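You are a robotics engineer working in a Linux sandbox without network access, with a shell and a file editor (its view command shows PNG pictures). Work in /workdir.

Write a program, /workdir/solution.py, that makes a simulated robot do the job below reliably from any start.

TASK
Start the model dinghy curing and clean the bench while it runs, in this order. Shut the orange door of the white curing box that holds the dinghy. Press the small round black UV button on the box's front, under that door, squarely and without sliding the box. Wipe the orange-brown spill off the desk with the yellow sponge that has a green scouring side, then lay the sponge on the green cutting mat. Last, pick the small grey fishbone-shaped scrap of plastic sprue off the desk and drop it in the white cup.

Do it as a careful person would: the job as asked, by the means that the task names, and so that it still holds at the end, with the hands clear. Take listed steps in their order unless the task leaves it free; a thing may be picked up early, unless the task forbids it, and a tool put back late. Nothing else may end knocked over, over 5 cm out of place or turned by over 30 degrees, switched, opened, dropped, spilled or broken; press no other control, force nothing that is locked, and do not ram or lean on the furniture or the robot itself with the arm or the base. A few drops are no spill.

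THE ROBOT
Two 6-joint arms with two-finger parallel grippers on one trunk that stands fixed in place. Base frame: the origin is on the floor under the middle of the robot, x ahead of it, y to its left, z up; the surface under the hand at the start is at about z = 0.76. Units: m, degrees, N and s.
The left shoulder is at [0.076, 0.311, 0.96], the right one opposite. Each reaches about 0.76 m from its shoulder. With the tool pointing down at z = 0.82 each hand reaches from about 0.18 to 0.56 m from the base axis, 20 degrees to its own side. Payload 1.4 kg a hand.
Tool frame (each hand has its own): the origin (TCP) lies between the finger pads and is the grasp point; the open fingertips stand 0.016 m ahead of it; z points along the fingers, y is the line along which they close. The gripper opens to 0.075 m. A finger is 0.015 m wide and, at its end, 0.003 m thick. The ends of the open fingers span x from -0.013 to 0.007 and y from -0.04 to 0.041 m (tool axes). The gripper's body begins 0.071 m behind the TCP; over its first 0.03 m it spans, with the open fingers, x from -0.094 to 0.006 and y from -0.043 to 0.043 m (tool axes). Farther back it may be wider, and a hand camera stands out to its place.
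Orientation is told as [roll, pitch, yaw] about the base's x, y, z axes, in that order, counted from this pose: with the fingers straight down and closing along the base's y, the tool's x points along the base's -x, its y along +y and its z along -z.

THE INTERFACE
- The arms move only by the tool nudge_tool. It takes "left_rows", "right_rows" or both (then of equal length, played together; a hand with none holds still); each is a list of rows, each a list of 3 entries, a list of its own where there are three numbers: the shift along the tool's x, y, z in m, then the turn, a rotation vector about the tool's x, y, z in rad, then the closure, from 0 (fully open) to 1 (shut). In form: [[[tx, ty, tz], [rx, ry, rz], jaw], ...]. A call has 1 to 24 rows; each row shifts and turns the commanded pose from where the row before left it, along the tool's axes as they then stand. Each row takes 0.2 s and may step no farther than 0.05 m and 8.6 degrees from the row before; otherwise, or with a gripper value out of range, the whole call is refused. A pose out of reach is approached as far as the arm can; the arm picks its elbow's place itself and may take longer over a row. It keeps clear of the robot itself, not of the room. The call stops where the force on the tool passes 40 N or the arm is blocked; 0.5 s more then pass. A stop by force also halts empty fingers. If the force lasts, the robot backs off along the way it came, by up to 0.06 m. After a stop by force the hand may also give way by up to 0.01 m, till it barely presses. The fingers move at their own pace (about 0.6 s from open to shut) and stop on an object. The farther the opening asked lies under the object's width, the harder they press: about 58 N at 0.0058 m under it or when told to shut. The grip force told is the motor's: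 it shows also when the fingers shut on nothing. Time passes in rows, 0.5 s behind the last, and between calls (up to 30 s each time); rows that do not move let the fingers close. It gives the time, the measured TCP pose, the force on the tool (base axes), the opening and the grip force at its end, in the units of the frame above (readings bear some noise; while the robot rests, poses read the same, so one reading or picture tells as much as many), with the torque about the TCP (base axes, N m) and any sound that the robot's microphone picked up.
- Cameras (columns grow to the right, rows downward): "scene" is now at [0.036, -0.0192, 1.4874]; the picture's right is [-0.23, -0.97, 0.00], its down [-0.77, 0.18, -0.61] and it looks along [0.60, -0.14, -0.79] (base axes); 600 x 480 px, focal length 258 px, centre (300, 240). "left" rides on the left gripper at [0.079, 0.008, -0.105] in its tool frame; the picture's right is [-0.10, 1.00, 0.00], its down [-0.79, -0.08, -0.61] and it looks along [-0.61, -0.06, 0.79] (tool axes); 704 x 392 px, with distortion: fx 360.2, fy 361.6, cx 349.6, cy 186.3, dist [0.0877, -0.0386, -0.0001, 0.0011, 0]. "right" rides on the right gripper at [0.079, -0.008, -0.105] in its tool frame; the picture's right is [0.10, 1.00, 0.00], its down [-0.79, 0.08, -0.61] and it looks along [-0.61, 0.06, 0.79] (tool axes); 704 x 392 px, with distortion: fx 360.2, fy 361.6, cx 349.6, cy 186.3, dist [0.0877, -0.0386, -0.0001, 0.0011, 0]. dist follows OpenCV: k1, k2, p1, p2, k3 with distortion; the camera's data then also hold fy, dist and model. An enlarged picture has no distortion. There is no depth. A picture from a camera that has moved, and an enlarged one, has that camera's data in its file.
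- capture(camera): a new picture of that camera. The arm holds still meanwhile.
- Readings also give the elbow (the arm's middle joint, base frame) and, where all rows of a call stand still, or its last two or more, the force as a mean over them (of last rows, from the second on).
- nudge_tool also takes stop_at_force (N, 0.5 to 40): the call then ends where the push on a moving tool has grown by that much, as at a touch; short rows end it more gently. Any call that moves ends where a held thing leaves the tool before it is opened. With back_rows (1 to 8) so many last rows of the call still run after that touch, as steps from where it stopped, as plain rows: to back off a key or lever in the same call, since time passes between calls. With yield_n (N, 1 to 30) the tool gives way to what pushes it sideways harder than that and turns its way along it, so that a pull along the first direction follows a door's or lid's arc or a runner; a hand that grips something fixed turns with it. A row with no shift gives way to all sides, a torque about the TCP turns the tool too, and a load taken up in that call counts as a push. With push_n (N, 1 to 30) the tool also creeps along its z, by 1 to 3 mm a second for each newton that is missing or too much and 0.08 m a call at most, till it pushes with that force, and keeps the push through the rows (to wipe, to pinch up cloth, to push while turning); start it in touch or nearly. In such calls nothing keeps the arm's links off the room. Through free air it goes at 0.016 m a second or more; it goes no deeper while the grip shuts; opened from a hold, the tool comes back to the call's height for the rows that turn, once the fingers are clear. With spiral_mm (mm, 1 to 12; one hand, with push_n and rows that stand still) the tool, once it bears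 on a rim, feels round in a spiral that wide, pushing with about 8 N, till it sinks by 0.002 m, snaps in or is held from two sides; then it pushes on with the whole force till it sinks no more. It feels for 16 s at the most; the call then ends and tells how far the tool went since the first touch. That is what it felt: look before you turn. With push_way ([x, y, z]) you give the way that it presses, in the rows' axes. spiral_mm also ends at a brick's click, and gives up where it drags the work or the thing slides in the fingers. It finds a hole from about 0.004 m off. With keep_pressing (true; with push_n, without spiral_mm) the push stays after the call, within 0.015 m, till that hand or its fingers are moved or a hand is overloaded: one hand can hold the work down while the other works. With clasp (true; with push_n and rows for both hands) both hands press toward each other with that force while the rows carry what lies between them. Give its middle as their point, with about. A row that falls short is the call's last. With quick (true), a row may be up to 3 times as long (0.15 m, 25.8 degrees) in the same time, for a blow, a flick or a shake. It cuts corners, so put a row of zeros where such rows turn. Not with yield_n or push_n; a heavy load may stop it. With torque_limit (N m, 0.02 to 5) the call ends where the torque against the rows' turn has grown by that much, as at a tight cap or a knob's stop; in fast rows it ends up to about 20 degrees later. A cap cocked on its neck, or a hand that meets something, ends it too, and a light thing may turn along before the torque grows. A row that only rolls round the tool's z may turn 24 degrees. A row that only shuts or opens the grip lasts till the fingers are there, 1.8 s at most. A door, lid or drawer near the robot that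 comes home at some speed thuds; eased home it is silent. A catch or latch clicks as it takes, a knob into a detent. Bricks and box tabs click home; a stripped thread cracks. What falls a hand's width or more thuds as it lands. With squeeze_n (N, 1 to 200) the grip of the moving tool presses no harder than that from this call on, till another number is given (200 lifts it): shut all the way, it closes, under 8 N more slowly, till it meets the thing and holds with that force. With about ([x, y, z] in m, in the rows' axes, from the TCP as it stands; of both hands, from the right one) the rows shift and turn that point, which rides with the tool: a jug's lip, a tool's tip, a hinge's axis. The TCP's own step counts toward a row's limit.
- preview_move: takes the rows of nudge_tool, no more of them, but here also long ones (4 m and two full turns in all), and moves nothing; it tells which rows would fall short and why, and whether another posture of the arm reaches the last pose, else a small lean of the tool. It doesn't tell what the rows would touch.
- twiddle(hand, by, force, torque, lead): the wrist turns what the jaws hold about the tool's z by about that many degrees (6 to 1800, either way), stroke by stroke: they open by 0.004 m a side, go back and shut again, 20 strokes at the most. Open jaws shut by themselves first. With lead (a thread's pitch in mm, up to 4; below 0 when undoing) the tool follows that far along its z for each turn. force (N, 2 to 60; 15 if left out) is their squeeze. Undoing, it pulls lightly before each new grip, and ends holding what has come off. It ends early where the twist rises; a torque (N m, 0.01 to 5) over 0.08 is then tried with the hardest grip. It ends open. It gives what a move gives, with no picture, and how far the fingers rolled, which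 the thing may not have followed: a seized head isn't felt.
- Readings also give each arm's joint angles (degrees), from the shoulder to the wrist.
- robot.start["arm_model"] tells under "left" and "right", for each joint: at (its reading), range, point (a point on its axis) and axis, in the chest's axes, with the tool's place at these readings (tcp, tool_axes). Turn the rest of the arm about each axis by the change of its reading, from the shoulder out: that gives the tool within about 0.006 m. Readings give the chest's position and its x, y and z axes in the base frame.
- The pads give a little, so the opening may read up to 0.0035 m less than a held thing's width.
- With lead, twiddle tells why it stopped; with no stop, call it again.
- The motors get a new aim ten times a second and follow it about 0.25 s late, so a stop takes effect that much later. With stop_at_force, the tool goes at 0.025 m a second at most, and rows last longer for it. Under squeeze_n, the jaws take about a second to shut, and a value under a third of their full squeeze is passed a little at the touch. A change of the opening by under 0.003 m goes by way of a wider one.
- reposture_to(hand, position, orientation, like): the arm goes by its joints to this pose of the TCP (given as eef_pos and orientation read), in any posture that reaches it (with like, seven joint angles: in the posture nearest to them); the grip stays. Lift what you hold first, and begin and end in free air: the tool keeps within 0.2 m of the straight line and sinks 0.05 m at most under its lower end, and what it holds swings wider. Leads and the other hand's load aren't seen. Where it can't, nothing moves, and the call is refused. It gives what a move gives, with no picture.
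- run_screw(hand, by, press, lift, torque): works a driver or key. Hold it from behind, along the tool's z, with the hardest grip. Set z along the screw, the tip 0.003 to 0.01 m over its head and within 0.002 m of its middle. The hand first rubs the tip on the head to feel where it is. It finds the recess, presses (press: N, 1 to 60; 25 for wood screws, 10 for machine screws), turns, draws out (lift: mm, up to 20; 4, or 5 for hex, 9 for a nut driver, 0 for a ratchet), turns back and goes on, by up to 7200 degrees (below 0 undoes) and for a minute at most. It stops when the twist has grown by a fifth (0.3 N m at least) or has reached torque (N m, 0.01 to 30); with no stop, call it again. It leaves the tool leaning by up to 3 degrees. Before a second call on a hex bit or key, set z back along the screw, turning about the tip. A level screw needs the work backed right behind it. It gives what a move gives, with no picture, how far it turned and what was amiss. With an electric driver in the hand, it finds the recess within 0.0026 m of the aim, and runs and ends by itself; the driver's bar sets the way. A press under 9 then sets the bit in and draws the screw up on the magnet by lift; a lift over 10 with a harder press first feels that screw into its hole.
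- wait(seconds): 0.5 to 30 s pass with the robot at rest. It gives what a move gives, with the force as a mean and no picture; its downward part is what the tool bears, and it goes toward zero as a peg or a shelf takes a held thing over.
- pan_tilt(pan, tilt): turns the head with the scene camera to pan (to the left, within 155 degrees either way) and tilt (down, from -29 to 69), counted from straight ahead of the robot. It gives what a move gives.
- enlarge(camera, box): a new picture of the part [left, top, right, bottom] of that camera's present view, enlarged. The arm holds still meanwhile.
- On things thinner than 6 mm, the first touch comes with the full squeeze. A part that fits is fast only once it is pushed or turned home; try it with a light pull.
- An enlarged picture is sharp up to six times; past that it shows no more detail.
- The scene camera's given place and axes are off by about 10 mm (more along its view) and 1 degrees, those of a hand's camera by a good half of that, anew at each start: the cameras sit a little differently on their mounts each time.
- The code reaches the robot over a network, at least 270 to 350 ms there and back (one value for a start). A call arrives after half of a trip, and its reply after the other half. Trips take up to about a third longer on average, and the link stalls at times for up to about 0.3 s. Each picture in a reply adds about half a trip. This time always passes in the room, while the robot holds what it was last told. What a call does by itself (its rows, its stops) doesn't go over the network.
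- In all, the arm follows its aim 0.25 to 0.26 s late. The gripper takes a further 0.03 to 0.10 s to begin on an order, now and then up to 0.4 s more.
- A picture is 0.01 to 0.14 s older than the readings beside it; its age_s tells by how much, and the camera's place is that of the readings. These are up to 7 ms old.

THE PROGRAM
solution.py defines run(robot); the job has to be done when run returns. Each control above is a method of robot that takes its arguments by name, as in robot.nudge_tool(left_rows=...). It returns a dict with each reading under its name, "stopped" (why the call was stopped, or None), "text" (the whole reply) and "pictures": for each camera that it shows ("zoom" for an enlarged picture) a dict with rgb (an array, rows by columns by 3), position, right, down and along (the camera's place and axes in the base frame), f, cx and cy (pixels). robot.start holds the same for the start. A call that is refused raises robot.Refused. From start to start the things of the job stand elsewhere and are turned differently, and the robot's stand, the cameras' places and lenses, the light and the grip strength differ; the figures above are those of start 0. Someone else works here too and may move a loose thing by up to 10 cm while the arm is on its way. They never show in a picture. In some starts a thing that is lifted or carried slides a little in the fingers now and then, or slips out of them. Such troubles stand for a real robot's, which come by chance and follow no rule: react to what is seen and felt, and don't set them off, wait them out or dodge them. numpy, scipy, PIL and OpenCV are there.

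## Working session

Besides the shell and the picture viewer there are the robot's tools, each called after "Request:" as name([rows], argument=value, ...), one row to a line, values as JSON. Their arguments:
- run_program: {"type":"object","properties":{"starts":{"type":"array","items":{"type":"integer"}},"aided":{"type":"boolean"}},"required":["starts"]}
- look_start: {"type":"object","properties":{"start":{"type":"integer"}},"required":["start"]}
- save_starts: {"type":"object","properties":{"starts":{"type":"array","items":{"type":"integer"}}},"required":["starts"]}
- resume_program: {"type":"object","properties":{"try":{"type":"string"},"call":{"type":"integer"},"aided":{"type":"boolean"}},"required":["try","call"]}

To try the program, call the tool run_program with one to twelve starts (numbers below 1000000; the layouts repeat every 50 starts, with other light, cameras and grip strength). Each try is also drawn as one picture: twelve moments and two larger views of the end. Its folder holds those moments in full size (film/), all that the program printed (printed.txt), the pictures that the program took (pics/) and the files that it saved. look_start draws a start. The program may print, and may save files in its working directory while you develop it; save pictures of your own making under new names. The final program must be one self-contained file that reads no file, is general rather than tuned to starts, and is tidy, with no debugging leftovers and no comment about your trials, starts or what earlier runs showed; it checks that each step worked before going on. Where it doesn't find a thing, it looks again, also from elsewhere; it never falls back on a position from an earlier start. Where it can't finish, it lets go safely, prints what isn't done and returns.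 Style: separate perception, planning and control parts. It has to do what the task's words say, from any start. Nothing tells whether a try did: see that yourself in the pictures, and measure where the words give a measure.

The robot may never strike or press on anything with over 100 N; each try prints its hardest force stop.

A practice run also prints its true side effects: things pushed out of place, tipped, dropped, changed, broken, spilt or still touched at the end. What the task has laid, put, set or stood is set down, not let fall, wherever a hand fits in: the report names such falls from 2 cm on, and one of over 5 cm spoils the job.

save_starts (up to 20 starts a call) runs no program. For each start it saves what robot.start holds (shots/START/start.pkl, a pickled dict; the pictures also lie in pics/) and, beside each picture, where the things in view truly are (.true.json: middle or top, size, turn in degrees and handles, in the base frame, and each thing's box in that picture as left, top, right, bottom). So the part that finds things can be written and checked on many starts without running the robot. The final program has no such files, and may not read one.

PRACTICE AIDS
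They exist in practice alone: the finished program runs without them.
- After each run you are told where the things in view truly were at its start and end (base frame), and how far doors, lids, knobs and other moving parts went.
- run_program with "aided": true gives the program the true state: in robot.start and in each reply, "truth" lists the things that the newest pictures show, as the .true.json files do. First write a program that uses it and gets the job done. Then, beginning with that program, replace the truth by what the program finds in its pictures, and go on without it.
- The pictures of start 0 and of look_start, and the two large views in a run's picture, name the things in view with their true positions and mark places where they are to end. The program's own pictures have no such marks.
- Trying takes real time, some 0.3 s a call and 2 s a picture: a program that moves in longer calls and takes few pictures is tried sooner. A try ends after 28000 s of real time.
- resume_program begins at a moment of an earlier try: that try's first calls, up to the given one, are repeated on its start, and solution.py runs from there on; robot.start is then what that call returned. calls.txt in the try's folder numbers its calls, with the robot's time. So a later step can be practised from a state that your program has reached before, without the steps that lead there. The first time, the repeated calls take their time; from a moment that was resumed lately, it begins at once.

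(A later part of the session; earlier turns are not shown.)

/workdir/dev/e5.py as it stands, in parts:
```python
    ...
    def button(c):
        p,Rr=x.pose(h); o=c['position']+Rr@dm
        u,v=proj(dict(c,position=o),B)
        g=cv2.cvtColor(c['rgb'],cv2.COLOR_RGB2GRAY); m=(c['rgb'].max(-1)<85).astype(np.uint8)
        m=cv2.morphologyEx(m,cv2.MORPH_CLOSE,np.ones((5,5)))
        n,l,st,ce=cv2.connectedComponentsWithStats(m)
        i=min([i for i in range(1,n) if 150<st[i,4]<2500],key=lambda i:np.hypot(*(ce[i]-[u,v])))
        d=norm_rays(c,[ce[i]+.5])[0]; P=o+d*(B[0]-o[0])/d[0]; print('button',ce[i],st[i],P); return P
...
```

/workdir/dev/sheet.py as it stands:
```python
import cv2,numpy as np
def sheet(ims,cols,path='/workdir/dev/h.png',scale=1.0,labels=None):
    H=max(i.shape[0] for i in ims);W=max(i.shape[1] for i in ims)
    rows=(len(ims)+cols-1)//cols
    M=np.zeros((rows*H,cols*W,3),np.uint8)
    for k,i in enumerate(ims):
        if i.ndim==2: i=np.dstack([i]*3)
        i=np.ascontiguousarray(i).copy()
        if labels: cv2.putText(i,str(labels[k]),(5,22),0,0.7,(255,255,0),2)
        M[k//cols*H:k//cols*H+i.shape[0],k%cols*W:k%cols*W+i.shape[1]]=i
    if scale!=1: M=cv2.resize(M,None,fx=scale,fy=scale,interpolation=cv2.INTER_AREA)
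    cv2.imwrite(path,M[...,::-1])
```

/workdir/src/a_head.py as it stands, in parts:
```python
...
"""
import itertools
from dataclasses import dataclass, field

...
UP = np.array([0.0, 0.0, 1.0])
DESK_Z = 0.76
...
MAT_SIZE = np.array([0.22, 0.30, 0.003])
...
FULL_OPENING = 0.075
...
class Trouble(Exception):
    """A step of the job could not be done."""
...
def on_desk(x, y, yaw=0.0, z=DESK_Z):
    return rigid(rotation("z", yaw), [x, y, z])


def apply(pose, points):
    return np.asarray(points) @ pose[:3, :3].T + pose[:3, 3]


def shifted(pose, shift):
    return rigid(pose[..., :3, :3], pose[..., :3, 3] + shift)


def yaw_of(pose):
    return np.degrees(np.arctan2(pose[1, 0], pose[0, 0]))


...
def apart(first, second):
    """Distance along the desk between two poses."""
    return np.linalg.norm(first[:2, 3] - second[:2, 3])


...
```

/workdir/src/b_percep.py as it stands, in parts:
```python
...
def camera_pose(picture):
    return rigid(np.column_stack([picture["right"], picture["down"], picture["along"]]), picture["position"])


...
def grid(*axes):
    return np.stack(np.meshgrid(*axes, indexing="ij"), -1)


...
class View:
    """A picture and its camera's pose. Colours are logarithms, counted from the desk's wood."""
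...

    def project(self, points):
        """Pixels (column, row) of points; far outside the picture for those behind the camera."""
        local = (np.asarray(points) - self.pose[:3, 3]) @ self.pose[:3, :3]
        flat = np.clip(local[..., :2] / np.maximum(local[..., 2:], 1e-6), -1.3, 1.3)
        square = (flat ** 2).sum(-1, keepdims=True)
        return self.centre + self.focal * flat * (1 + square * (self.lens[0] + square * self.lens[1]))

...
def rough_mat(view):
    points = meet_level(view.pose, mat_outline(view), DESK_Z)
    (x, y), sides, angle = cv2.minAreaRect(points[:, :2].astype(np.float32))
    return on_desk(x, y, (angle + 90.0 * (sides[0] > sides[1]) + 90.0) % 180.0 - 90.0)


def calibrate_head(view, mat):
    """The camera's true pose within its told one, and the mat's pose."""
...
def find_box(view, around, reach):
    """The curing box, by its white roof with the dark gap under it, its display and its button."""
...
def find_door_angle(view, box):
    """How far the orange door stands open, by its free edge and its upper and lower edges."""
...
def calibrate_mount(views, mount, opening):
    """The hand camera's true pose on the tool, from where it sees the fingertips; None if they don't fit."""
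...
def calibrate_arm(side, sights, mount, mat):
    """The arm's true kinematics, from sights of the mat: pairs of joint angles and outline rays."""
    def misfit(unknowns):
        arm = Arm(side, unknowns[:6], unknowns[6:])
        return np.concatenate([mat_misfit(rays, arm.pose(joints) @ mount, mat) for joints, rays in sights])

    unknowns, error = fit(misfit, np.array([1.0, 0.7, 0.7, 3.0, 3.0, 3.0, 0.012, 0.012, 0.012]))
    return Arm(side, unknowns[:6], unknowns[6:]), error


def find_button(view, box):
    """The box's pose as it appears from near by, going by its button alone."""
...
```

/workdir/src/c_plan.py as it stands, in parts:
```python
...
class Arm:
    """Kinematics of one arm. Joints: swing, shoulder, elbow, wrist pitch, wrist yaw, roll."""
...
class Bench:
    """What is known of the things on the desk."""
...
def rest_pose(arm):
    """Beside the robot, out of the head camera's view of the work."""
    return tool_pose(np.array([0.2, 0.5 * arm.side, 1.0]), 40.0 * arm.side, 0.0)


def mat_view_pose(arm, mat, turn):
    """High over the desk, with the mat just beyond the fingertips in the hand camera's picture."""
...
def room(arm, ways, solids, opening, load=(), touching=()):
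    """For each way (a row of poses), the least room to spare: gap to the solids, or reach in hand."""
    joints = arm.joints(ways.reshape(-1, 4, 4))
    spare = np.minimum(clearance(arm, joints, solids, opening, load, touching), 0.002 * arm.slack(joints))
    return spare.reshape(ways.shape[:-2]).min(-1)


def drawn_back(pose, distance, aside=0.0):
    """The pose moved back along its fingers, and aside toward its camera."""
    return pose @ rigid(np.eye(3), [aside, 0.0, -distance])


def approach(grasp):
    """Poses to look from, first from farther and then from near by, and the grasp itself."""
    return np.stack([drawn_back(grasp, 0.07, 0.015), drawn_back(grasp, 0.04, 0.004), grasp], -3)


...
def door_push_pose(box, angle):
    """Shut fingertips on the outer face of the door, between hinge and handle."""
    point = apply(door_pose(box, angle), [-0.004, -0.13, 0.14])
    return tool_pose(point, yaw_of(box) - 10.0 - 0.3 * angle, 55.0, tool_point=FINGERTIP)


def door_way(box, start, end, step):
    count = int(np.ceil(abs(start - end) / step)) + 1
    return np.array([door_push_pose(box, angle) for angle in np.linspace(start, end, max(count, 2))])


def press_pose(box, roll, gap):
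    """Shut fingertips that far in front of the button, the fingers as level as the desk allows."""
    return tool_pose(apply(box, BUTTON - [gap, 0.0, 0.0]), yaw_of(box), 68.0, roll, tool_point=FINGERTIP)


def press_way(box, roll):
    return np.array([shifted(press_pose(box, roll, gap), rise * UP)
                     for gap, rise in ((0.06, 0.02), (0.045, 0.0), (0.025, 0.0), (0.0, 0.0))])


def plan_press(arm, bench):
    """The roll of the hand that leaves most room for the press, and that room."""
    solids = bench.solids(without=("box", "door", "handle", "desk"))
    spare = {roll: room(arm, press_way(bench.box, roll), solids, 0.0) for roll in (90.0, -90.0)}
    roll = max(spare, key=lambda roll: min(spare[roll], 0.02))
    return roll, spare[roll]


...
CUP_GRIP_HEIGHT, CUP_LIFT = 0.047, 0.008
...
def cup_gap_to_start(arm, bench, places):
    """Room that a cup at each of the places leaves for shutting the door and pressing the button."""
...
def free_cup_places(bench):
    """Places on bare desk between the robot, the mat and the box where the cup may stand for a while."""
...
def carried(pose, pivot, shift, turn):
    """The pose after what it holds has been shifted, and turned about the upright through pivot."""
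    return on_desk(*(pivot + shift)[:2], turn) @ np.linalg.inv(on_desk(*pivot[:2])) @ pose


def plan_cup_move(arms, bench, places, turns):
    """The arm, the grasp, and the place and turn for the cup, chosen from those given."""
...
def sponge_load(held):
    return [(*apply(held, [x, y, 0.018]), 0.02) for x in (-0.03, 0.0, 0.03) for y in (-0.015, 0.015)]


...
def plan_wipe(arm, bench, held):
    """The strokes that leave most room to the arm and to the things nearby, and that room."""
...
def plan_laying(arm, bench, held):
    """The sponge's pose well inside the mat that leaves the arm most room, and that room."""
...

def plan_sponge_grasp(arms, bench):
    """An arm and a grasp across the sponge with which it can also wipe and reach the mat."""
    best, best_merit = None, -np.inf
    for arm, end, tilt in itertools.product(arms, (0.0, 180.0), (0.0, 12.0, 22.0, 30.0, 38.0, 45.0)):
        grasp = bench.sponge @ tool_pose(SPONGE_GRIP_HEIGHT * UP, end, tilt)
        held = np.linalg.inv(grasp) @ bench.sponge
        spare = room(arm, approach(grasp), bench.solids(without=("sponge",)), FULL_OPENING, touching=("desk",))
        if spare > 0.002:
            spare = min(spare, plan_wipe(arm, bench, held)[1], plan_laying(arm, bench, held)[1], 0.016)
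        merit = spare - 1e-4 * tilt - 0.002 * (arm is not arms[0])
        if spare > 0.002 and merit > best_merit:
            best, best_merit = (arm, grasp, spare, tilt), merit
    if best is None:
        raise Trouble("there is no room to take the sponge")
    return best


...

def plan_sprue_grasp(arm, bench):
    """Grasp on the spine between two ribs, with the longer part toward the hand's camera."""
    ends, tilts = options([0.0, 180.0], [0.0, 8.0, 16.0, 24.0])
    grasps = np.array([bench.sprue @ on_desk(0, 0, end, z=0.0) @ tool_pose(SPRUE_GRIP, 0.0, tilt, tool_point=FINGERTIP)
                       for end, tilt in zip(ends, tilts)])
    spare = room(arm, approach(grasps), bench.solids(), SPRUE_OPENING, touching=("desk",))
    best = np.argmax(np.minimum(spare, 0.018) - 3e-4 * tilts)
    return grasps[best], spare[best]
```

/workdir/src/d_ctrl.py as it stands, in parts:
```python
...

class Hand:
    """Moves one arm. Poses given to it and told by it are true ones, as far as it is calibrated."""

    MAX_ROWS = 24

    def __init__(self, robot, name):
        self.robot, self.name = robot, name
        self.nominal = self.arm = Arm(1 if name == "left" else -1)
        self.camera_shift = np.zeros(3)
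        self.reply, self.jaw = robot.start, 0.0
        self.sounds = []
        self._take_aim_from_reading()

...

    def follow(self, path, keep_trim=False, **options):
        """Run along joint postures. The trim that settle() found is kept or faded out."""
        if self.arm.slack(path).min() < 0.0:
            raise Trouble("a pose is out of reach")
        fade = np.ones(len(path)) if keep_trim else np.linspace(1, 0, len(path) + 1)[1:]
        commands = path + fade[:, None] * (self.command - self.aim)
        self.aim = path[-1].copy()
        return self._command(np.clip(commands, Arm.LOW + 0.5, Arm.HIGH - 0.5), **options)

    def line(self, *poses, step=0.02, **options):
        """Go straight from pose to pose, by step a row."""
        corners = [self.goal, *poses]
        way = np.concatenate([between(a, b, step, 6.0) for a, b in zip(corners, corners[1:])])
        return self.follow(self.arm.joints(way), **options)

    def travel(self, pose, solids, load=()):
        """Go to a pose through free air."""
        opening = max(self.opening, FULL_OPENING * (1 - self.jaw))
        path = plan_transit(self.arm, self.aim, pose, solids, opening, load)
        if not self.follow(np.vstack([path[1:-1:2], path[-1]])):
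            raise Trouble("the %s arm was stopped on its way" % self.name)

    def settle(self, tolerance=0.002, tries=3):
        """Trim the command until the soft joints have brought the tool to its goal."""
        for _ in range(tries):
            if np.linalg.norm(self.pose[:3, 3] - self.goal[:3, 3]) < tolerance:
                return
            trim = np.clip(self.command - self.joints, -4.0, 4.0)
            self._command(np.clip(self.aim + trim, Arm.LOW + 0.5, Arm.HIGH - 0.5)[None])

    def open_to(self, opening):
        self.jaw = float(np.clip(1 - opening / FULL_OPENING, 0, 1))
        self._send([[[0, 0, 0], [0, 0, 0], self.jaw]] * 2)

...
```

```bash
cd /workdir; python3 - <<'E'
s=open('/workdir/src/c_plan.py').read()
s=s.replace("(arm, grasp, spare, tilt), merit","(arm, grasp), merit")
s=s.replace("def plan_sponge_grasp",'''def plan_low_carry(arm, bench, held, start, end):
    """Tool poses that take the sponge level from start to end, as low and direct as there is room for."""
    solids, pivot, shift = bench.solids(without=("sponge", "desk")), start[:3, 3], end[:3, 3] - start[:3, 3]
    turn = (yaw_of(end) - yaw_of(start) + 180.0) % 360.0 - 180.0
    parts = np.linspace(0.0, 1.0, 17)
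    bulges = np.sin(np.pi * parts)[:, None] * np.cross(UP, shift) / max(np.linalg.norm(shift), 1e-6)
    best, best_merit = None, -np.inf
    for height, bulge, whole_turn in itertools.product((0.016, 0.04, 0.08), (0.0, 0.04, -0.04, 0.08, -0.08),
                                                       (turn, turn - 360.0 * np.sign(turn))):
        way = np.array([shifted(carried(start, pivot, part * shift + bulge * aside, part * whole_turn), height * UP)
                        for part, aside in zip(parts, bulges)]) @ np.linalg.inv(held)
        spare = [room(arm, stretch, solids, 0.06, sponge_load(held)) for stretch in (way, way[[0, -1]])]
        merit = min(spare[0], spare[1], 0.015) - 0.08 * height - 0.02 * abs(bulge) - 1e-6 * abs(whole_turn)
        if spare[0] > 0.0 and merit > best_merit:
            best, best_merit = way, merit
    if best is None:
        raise Trouble("there is no way to carry the sponge")
    return best


def plan_sponge_grasp''')
s=s.replace("merit = min(spare[0], spare[1], 0.015)","merit = min(spare, 0.015)").replace("spare = [room(arm, stretch, solids, 0.06, sponge_load(held)) for stretch in (way, way[[0, -1]])]","spare = room(arm, way, solids, 0.06, sponge_load(held))").replace("if spare[0] > 0.0 and merit","if spare > 0.0 and merit")
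s=s.replace("def plan_sprue_grasp",'''def cup_view_pose(way):
    """Short of the cup and low, turned as for the drop: from here the hand's camera sees the cup."""
    level = way[-1][:3, 2] * [1, 1, 0]
    return shifted(way[-1], 0.025 * UP - 0.08 * level / np.linalg.norm(level))


def plan_sprue_grasp''')
open('/workdir/src/c_plan.py','w').write(s)

s=open('/workdir/src/b_percep.py').read()
s=s.replace('''    def project(self, points):''','''    def seen_from(self, pose):
        other = copy.copy(self)
        other.pose = pose
        return other

    def project(self, points):''')
s=s.replace("    return Arm(side, unknowns[:6], unknowns[6:]), error","    return Arm(side, unknowns[:6], unknowns[6:]) if error < 0.002 else None")
open('/workdir/src/b_percep.py','w').write(s)
s=open('/workdir/src/a_head.py').read()
s=s.replace("import itertools\n","import copy\nimport itertools\n")
open('/workdir/src/a_head.py','w').write(s)

s=open('/workdir/src/d_ctrl.py').read()
s=s.replace('''class Hand:''','''class Head:
    """Aims the head camera and takes its pictures."""

    def __init__(self, robot):
        self.robot, self.correction, self.frame = robot, np.eye(4), None

    def _view(self, reply, key):
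        picture = reply["pictures"][key]
        return View(picture, camera_pose(picture) @ self.correction)

    def turn(self, pan, tilt):
        self.robot.pan_tilt(pan=pan, tilt=tilt)
        self.frame = self._view(self.robot.capture(camera="scene"), "scene")

    def correct(self, correction):
        self.correction = self.correction @ correction
        self.frame = self.frame.seen_from(self.frame.pose @ correction)

    def close_up(self, point, radius):
        """An enlarged picture that shows about that far to both sides of the point."""
        size = np.array(self.frame.rgb.shape[1::-1])
        depth = (point - self.frame.pose[:3, 3]) @ self.frame.pose[:3, 2]
        half = np.array([5, 4]) * np.clip(round(self.frame.focal[0] * radius / depth / 5), 10, 40)
        middle = np.clip(self.frame.project(point), half, size - half).astype(int)
        box = np.r_[middle - half, middle + half].tolist()
        return self._view(self.robot.enlarge(camera="scene", box=box), "zoom")


class Hand:''')
s=s.replace('''        self.camera_shift = np.zeros(3)
        self.reply, self.jaw = robot.start, 0.0
        self.sounds = []
''','''        self.reply, self.jaw, self.sounds = robot.start, 0.0, []
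        self.mount = self.told_mount = np.linalg.inv(self.read_pose) @ camera_pose(robot.start["pictures"][name])
''')
s=s.replace('''    def follow(self''','''    def look(self):
        picture = self.robot.capture(camera=self.name)["pictures"][self.name]
        return View(picture, self.pose @ self.mount)

    def follow(self''')
open('/workdir/src/d_ctrl.py','w').write(s)
E
cat > src/e_job.py <<'E'
# =============================================================================
# The job
# =============================================================================

HEAD_DIRECTIONS = ((3.0, 55.0), (25.0, 50.0), (-20.0, 50.0), (3.0, 42.0))
FINDERS = {"cup": find_cup, "sponge": find_sponge, "sprue": find_sprue}


class Job:
    def __init__(self, robot):
        self.head, self.bench = Head(robot), Bench()
        self.left, self.right = Hand(robot, "left"), Hand(robot, "right")
        self.cup_home, self.cup_turn = None, 0.0

    @property
    def arms(self):
        return [self.left.arm, self.right.arm]

    def hand_of(self, arm):
        return self.left if arm.side > 0 else self.right

    # ---- Looking ----------------------------------------------------------------

    def park(self):
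        for hand in (self.left, self.right):
            if apart(hand.goal, rest_pose(hand.arm)) > 0.05:
                hand.travel(rest_pose(hand.arm), self.bench.solids())

    def box_view(self):
        return self.head.close_up(apply(self.bench.box, [-0.03, 0.0, 0.1]), 0.17)

    def map_fixtures(self):
        """Find the mat, calibrate the head camera on it, and find the box and its door."""
        bench, head = self.bench, self.head
        self.park()
        for pan, tilt in HEAD_DIRECTIONS:
            head.turn(pan, tilt)
            try:
                mat = rough_mat(head.frame)
                correction, bench.mat = calibrate_head(head.close_up(mat[:3, 3], 0.21), mat)
            except Trouble:
                continue
            head.correct(correction)
            bench.box = find_box(head.frame, [0.6, 0.0], 0.45)
            if bench.box is not None:
                view = self.box_view()
                bench.box = find_box(view, bench.box[:3, 3], 0.03)
            if bench.box is not None:
                bench.door_angle = find_door_angle(view, bench.box)
                if bench.door_angle is not None:
                    return
        raise Trouble("the mat, the box or its door was not found")

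    def find(self, *names):
        """Bring the loose things' poses up to date with the head camera. Tells which it did not see."""
        bench, missing = self.bench, list(names)
        between_both = (bench.mat[:3, 3] + bench.box[:3, 3]) / 2
        for middle in (between_both - [0.13, -0.08, 0], between_both - [0.08, 0.17, 0], bench.box[:3, 3] - [0.25, -0.1, 0]):
            view = self.head.close_up(middle, 0.3)
            for name in list(missing):
                pose = FINDERS[name](view, middle, 0.36)
                if pose is not None:
                    setattr(bench, name, pose)
                    missing.remove(name)
            if not missing:
                break
        return missing

    def desk_points(self):
        """A grid over the desk in front of the box, beside the mat."""
        mat, box = self.bench.mat[:3, 3], self.bench.box[:3, 3]
        return grid(np.arange(0.17, box[0] - 0.02, 0.003), np.arange(mat[1] + MAT_SIZE[1] / 2, box[1] + 0.2, 0.003),
                    [DESK_Z])[:, :, 0]

    def find_spill(self):
        points = self.desk_points()
        self.bench.spill = find_spill(self.head.close_up(points.mean((0, 1)), 0.3), points)

    def calibrate(self, hand):
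        """Find the hand camera's true place by the fingertips, then the arm's true shape by the mat."""
        views, joints = [], []
        hand.open_to(FULL_OPENING)
        for turn in (-20.0, 20.0, 0.0, -35.0, 35.0):
            hand.travel(mat_view_pose(hand.arm, self.bench.mat, turn), self.bench.solids())
            views.append(hand.look())
            joints.append(hand.joints)
            mount = calibrate_mount(views, hand.told_mount, hand.opening) if len(views) > 1 else None
            if mount is not None:
                arm = calibrate_arm(hand.arm.side, list(zip(joints, map(mat_outline, views))), mount, self.bench.mat)
                if arm is not None:
                    hand.arm, hand.mount = arm, mount
                    return self.park()
        raise Trouble("the %s arm could not be calibrated" % hand.name)

    def home_in(self, hand, name, grasp, opening):
        """Bring the open hand close over a grasp, going by its own camera. Tells where the thing appears."""
        seen = expected = getattr(self.bench, name)
        grip = np.linalg.inv(expected) @ grasp
        hand.open_to(opening)
        hand.travel(approach(grasp)[0], self.bench.solids())
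        for reach in (0.035, 0.015, 0.015, 0.015):
            before, seen = seen, FINDERS[name](hand.look(), seen[:3, 3], reach, near=True)
            if seen is None:
                raise Trouble("the %s is not where it was" % name)
            turn = (yaw_of(seen) - yaw_of(expected) + 90.0) % 180.0 - 90.0
            if abs(turn) > 20.0 or apart(seen, expected) > 0.035:
                raise Trouble("the %s has been moved" % name)
            seen = on_desk(seen[0, 3], seen[1, 3], yaw_of(expected) + turn, seen[2, 3])
            if reach < 0.02 and apart(seen, before) < 0.003:
                break
            hand.line(approach(seen @ grip)[1], step=0.012)
            hand.settle()
        return seen, seen @ grip

    # ---- Steps ------------------------------------------------------------------

    def move_cup(self, places, turns):
        bench = self.bench
        arm, grasp, place, turn = plan_cup_move(self.arms, bench, places, turns)
        hand, shift = self.hand_of(arm), place - bench.cup[:3, 3]
        seen, grasp = self.home_in(hand, "cup", grasp, FULL_OPENING)
        hand.line(grasp, step=0.01)
        hand.settle()
        if not 0.044 < hand.grip(8.0) < 0.062:
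            raise Trouble("the cup was missed")
        way = [carried(grasp, seen[:3, 3], part * shift, part * turn) for part in np.linspace(0.0, 1.0, 5)]
        if not hand.line(*[shifted(pose, CUP_LIFT * UP) for pose in way], step=0.008):
            raise Trouble("the cup was lost on the way")
        hand.settle()
        hand.line(shifted(way[-1], -0.002 * UP), step=0.003)
        hand.settle()
        hand.open_to(FULL_OPENING)
        bench.cup, self.cup_turn = on_desk(*place[:2]), self.cup_turn + turn
        hand.line(shifted(drawn_back(way[-1], 0.07), 0.01 * UP), step=0.012)
        self.park()

    def make_room(self):
        """Stand the cup aside if the door would hit it or it bars the way to the button."""
        bench, arm = self.bench, self.left.arm
        if cup_gap_to_start(arm, bench, bench.cup[None, :3, 3])[0] < 0.012:
            if self.cup_home is None:
                self.cup_home = bench.cup
            places = free_cup_places(bench)
            self.move_cup(places[cup_gap_to_start(arm, bench, places) > 0.025], (0.0, -30.0, 30.0, -60.0, 60.0))

    def shut_door(self):
        bench, hand, aimed = self.bench, self.left, 9.0
        way = door_way(bench.box, bench.door_angle + 14.0, aimed, 4.0)
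        hand.open_to(0.0)
        hand.travel(drawn_back(way[0], 0.02), bench.solids())
        hand.line(*way, step=0.01)
        for _ in range(5):
            angle = find_door_angle(self.box_view(), bench.box)
            if angle is None or angle < 0.7:
                break
            aimed -= angle
            hand.line(door_push_pose(bench.box, aimed), step=0.003)
        bench.door_angle = 0.0
        hand.line(shifted(drawn_back(hand.goal, 0.06), 0.01 * UP), step=0.015)

    def press_button(self):
        bench, hand = self.bench, self.left
        roll, spare = plan_press(hand.arm, bench)
        way = press_way(bench.box, roll)
        hand.open_to(0.0)
        hand.travel(way[0], bench.solids())
        hand.line(way[1], step=0.01)
        hand.settle()
        seen = bench.box
        for gap in (0.028, 0.007):
            seen = find_button(hand.look(), seen)
            if seen is None:
                raise Trouble("the button is not to be seen")
            hand.line(press_pose(seen, roll, gap), step=0.008, keep_trim=True)
            hand.settle(0.0015)
        for gap in np.arange(0.0045, -0.01, -0.0012):
            hand.line(press_pose(seen, roll, gap), keep_trim=True)
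            if any("click" in sound for sound in hand.sounds):
                break
        hand.line(shifted(press_pose(seen, roll, 0.015), 0.006 * UP), shifted(press_pose(seen, roll, 0.06), 0.03 * UP),
                  step=0.012)
        self.park()

    def take_sponge(self):
        arm, grasp = plan_sponge_grasp(self.arms, self.bench)
        hand = self.hand_of(arm)
        seen, grasp = self.home_in(hand, "sponge", grasp, FULL_OPENING)
        hand.line(grasp, step=0.01)
        hand.settle()
        if not 0.03 < hand.grip(15.0) < 0.068:
            raise Trouble("the sponge was missed")
        return hand, np.linalg.inv(hand.pose) @ seen
E
cat > dev/harness.py <<'E'


# ---- dev harness
import pickle as _pk, re as _re
np.set_printoptions(precision=4,suppress=True,linewidth=200)
LOG=[]; TRUTH={}; VERB=[False]; NOW=[0.0]
class Spy:
    def __init__(s,robot): s._r=robot; s.start=robot.start; s.Refused=robot.Refused; s.n=0; s._t(robot.start)
    def _t(s,r):
        for t in r.get('truth',[]) or []:
            if 'centre' in t: TRUTH[t['name']]=t
        NOW[0]=r.get('time_s',NOW[0])
    def __getattr__(s,k):
        f=getattr(s._r,k)
        def w(**a):
            r=f(**a); s._t(r); s.n+=1
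            if k=='nudge_tool':
                extra=[l for l in r['text'].split('\n') if not l.startswith(('left_','right_','chest','head ','time_s')) and 'joints allow' not in l and l.strip()]
                if extra or r['stopped']: print('  [%d t%.1f]'%(s.n,NOW[0]),r['stopped'] or '',extra)
            return r
        return w
_send0=Hand._send
def _send(h,rows,**o):
    r=_send0(h,rows,**o)
    if VERB[0]: show(h,'   %d(%d)'%(h.robot.n,len(rows)))
    return r
Hand._send=_send
def show(h,tag=''):
    r=h.reply; n=h.name
    print(tag,n[0],'t%.1f'%r['time_s'],'pos',(h.pose[:3,3]*1e3).round(1),'err',((h.pose-h.goal)[:3,3]*1e3).round(1),'F',r[n+'_force'],'gap',h.opening,r[n+'_grasp_force'])
_init0=View.__init__
def _init(v,picture,pose): _init0(v,picture,pose); v.picture=picture
View.__init__=_init
def keep(view,tag,**k):
    pic=dict(view.picture); pic['rgb']=cv2.imencode('.jpg',pic['rgb'],[1,96,cv2.IMWRITE_JPEG_SAMPLING_FACTOR,cv2.IMWRITE_JPEG_SAMPLING_FACTOR_444])[1]
    LOG.append(dict(tag=tag,pic=pic,pose=view.pose,T=dict(TRUTH),t=NOW[0],**k))
_best0=best_place; SC=[0]
def best_place(*a,**k):
    r=_best0(*a,**k); SC[0]=r[1]; return r
def _wrap(name):
    f=globals()[name]
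    def w(view,*a,**k):
        SC[0]=np.nan; r=f(view,*a,**k); keep(view,name,args=a,kw=k,result=r)
        txt=r if not isinstance(r,np.ndarray) else ('%s %.0f'%((r[:3,3]*1e3).round(1),yaw_of(r)) if r.shape==(4,4) else len(r))
        print(' #%d t%.0f %s%s'%(len(LOG)-1,NOW[0],name[5:],'*' if k.get('near') else ''),txt,'%.2f'%SC[0] if SC[0]==SC[0] else '')
        return r
    globals()[name]=w
    if name[5:] in FINDERS: FINDERS[name[5:]]=w
for _n in [n for n in list(globals()) if n.startswith('find_') and n!='find_fingertips']: _wrap(_n)
def save(job=None):
    _pk.dump(LOG,open('log.pkl','wb'))
E
cat > dev/e7.py <<'E'
def run(robot):
    import traceback
    j=Job(Spy(robot)); b=j.bench
    try:
        j.map_fixtures(); j.find('cup','sponge','sprue'); j.find_spill()
        j.calibrate(j.right); j.calibrate(j.left)
        VERB[0]=True
        hand,held=j.take_sponge(); keep(hand.look(),'held')
        here=hand.pose@held
        strokes,spare=plan_wipe(hand.arm,b,held); strokes=shifted(strokes,(here[2,3]-DESK_Z)*UP)
        way=plan_low_carry(hand.arm,b,held,here,strokes[0])
        hand.line(*way); hand.settle(); keep(hand.look(),'held')
        tools=strokes@np.linalg.inv(held)
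        for dz in (0.006,0.003,0,-0.003,-0.006):
            hand.line(shifted(tools[0],dz*UP),keep_trim=True)
        for t in tools[1:]:
            hand.line(shifted(t,-0.006*UP),step=0.01,keep_trim=True); keep(hand.look(),'held'); keep(j.head.close_up(b.spill.mean(0),0.15),'wipe')
        end,spare=plan_laying(hand.arm,b,held)
        way=plan_low_carry(hand.arm,b,held,strokes[-1],end)
        hand.line(*way); hand.settle(); keep(hand.look(),'held')
        hand.line(end@np.linalg.inv(held),step=0.005); hand.settle(); hand.open_to(FULL_OPENING); hand.line(drawn_back(hand.goal,0.06)); b.sponge=end
        VERB[0]=False
        j.park(); keep(j.head.close_up(b.spill.mean(0),0.15),'wipe'); j.find('sponge')
    except Exception: traceback.print_exc(file=__import__('sys').stdout)
    save()
E
cat > dev/build.sh <<'E'
#!/bin/sh
cd /workdir
python3 - "$@" <<'P'
import sys
parts=[open(f'src/{p}.py').read().strip('\n') for p in ('a_head','b_percep','c_plan','d_ctrl','e_job')]
s='\n\n\n'.join(parts)+'\n'
for a in sys.argv[1:]: s+=open(f'dev/{a}.py').read()
open('solution.py','w').write(s); compile(s,'s','exec')
P
E
cat > dev/show.py <<'E'
import sys,pickle,cv2,glob; sys.path.insert(0,'/workdir/dev')
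from sheet import sheet
def load(run):
    L=pickle.load(open(glob.glob(f'/workdir/runs/{run}*/log.pkl')[0],'rb'))
    for e in L:
        if e['pic']['rgb'].ndim<3: e['pic']['rgb']=cv2.imdecode(e['pic']['rgb'],1)
    return L
if __name__=='__main__':
    tags=sys.argv[2].split(','); cols=int(sys.argv[3]) if len(sys.argv)>3 else 3; sc=float(sys.argv[4]) if len(sys.argv)>4 else 1
    S=[(r,i,e) for r in sys.argv[1].split(',') for i,e in enumerate(load(r)) if e['tag'] in tags or str(i) in tags or (e.get('kw',{}).get('near') and e['tag'][5:]+'*' in tags)]
    sheet([e['pic']['rgb'] for r,i,e in S],cols,scale=sc,labels=[f"{r[-3:]} {i} {e['tag']}" for r,i,e in S])
E
chmod +x dev/build.sh; dev/build.sh harness e7; python3 -c "import solution"
```

```text
(no output)
```

Request:
run_program(starts=[67], aided=true)

```text
start 67: the program ran to its end; ended at 112 s after 68 calls; force stops 0; side effects: none; picture: runs/011_start67/film.png
truly, at the start (base frame, m): curing box door middle [0.516, 0.254, 0.881], turned to 50.0 degrees (shut 0.0, open 110.0); sponge middle [0.254, 0.049, 0.776]; work mat top [0.4, -0.18, 0.763], turned -90.0 degrees; scrap sprue middle [0.234, 0.274, 0.762], turned -22.0 degrees; mixing cup middle [0.564, -0.035, 0.79], turned -103.0 degrees; work mat middle [0.4, -0.18, 0.761], turned -90.0 degrees; resin dinghy middle [0.69, 0.22, 0.823], turned -90.0 degrees; curing box middle [0.69, 0.22, 0.855], turned -90.0 degrees
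truly, at the end (base frame, m): curing box door middle [0.516, 0.254, 0.881], turned to 50.0 degrees (shut 0.0, open 110.0); curing box start button middle [0.598, 0.155, 0.787], slid to -0.0 (shut 0.0, open 0.002); sponge middle [0.378, -0.113, 0.779]; work mat top [0.4, -0.18, 0.763], turned -90.0 degrees; scrap sprue middle [0.234, 0.274, 0.762], turned -22.0 degrees; mixing cup middle [0.564, -0.035, 0.79], turned -103.0 degrees; spare rudder middle [0.35, -0.78, 0.762], turned -90.0 degrees; work mat middle [0.4, -0.18, 0.761], turned -90.0 degrees
truly, parts that move: curing box door turns from 0 (shut) to 110 (open) degrees: 50 at the start, 50 to 50 on the way, 50 at the end; curing box start button slides from 0 (shut) to 2 (open) mm: -0 at the start, -0 to -0 on the way, -0 at the end; parts scale tare button slides from 0 (shut) to 2 (open) mm: -0 at the start, -0 to -0 on the way, -0 at the end
6] -48 0.98
   27(5) l t53.0 pos [254.9  50.7 790.6] err [ 0.9 -3.4  3.1] F [0.5, 1.0, 1.7] gap 0.0749 0.0
   28(1) l t54.0 pos [253.4  54.1 787.5] err [-0.7 -0.  -0.1] F [0.4, -1.1, 0.0] gap 0.0749 0.1
   29(4) l t59.2 pos [252.9  54.6 787.6] err [-1.2  0.5  0. ] F [-0.3, 0.8, 2.4] gap 0.0374 9.1
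   31(17) l t64.0 pos [260.9 179.2 802. ] err [-1.9  0.  -1.6] F [-1.2, 0.6, -0.4] gap 0.0325 9.6
   32(1) l t65.0 pos [261.9 179.3 802.7] err [-0.9  0.1 -0.9] F [1.2, -1.5, -1.3] gap 0.0325 9.3
   34(1) l t66.5 pos [266.3 176.5 798.6] err [ 3.5 -2.6  5.1] F [0.5, -1.0, 2.5] gap 0.0325 9.9
   35(1) l t67.5 pos [266.6 177.2 795.9] err [ 3.8 -2.   5.4] F [-0.5, -2.1, 2.6] gap 0.0327 9.4
   36(1) l t68.5 pos [266.6 177.  793.8] err [ 3.8 -2.1  6.2] F [-1.7, -0.1, 4.0] gap 0.0328 9.8
   37(1) l t69.5 pos [266.6 177.3 792. ] err [ 3.8 -1.9  7.4] F [-0.8, -0.3, 5.1] gap 0.0328 9.9
   38(1) l t70.5 pos [266.2 177.1 790. ] err [ 3.4 -2.   8.4] F [-2.6, 0.8, 7.3] gap 0.0332 10.5
   39(7) l t72.7 pos [307.3 206.4 788.8] err [-9.3 -3.8  7.2] F [-7.1, 1.6, 5.3] gap 0.0327 10.3
   42(5) l t75.5 pos [327.5 181.1 790.4] err [-13.1  12.3   8.8] F [-5.4, 5.1, 4.3] gap 0.0327 10.1
   45(7) l t78.6 pos [299.1 147.1 788.7] err [12.3  9.4  7.1] F [4.7, 0.3, 3.3] gap 0.0327 10.4
   48(3) l t80.9 pos [296.3 152.1 789.6] err [21.5 -6.3  8. ] F [3.1, -3.2, 2.1] gap 0.0327 10.8
   51(7) l t84.0 pos [324.4 182.5 788.5] err [-4.2 -7.   7. ] F [-5.1, -1.0, 4.3] gap 0.0327 10.3
   54(24) l t90.6 pos [354.2  -8.7 806.4] err [-12.1  94.6   2.8] F [-5.1, 6.0, 0.1] gap 0.033 8.9
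   55(10) l t93.4 pos [ 367.9 -102.3  806.4] err [1.7 1.1 2.9] F [-8.1, 9.7, -0.5] gap 0.033 9.2
   56(1) l t94.4 pos [ 367.1 -104.7  806.5] err [ 0.9 -1.3  2.9] F [-1.2, 0.6, 0.9] gap 0.033 9.7
   57(1) l t95.5 pos [ 364.8 -101.5  801.7] err [-1.4  1.8 -1.9] F [-8.5, 8.7, 1.0] gap 0.033 9.2
   58(1) l t96.6 pos [ 365.6 -103.2  802.8] err [-0.6  0.1 -0.8] F [-1.3, 1.6, 0.3] gap 0.033 9.0
   60(3) l t98.5 pos [ 367.4 -103.5  796. ] err [ 1.2 -0.1  7. ] F [-0.4, 0.6, 1.3] gap 0.033 9.0
   61(1) l t99.5 pos [ 367.5 -104.2  792.4] err [ 1.3 -0.8  3.4] F [1.4, -2.5, 2.3] gap 0.0324 9.4
   62(1) l t100.5 pos [ 366.2 -104.3  790.5] err [-0.  -1.   1.5] F [-7.5, 7.0, 2.5] gap 0.0324 9.5
   63(2) l t101.9 pos [ 363.9 -101.8  782.9] err [-2.3  1.5 -6.1] F [0.2, -0.5, 0.6] gap 0.075 0.1
   64(3) l t103.3 pos [ 364.1 -100.6  839.6] err [-1.9  2.7 -9.4] F [4.8, -4.9, -1.6] gap 0.075 0.1
 #23 t110 sponge [ 385.6 -115.3  760. ] 60 0.79
```

```bash
cd /workdir; head -16 runs/011_start67/printed.txt; python3 dev/show.py 011 'sponge*,held,wipe' 4 0.62
```

```text
 #0 t9 box [604. 220. 760.] 1 0.46
 #1 t9 box [605.  220.8 760. ] 1 0.85
 #2 t9 door_angle 50.0 
 #3 t9 cup [569.7 -35.1 760. ] 0 0.86
 #4 t9 sponge [258.4  46.5 760. ] -48 0.94
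 #5 t9 sprue [236.7 271.5 760. ] -21 0.09
 #6 t9 spill 589 
   21(2) l t42.8 pos [ 200.   502.2 1001.6] err [-0.   2.2  1.6] F [2.7, 2.1, 2.0] gap 0.0749 0.2
   22(20) l t47.6 pos [249.3  57.4 861.4] err [ 1.  -0.2  5.4] F [0.3, 0.8, 1.8] gap 0.0749 0.0
 #7 t48 sponge* [254.8  52.5 761.7] -49 0.97
   24(3) l t49.6 pos [252.3  53.1 833.2] err [ 0.2 -2.4  5.5] F [-0.1, 0.5, 1.7] gap 0.0749 0.0
   25(1) l t50.6 pos [252.5  55.2 826.2] err [ 0.4 -0.3 -1.5] F [0.3, -1.0, 0.8] gap 0.0749 0.1
 #8 t51 sponge* [254.1  54.1 761.6] -48 0.98
   27(5) l t53.0 pos [254.9  50.7 790.6] err [ 0.9 -3.4  3.1] F [0.5, 1.0, 1.7] gap 0.0749 0.0
   28(1) l t54.0 pos [253.4  54.1 787.5] err [-0.7 -0.  -0.1] F [0.4, -1.1, 0.0] gap 0.0749 0.1
   29(4) l t59.2 pos [252.9  54.6 787.6] err [-1.2  0.5  0. ] F [-0.3, 0.8, 2.4] gap 0.0374 9.1
```

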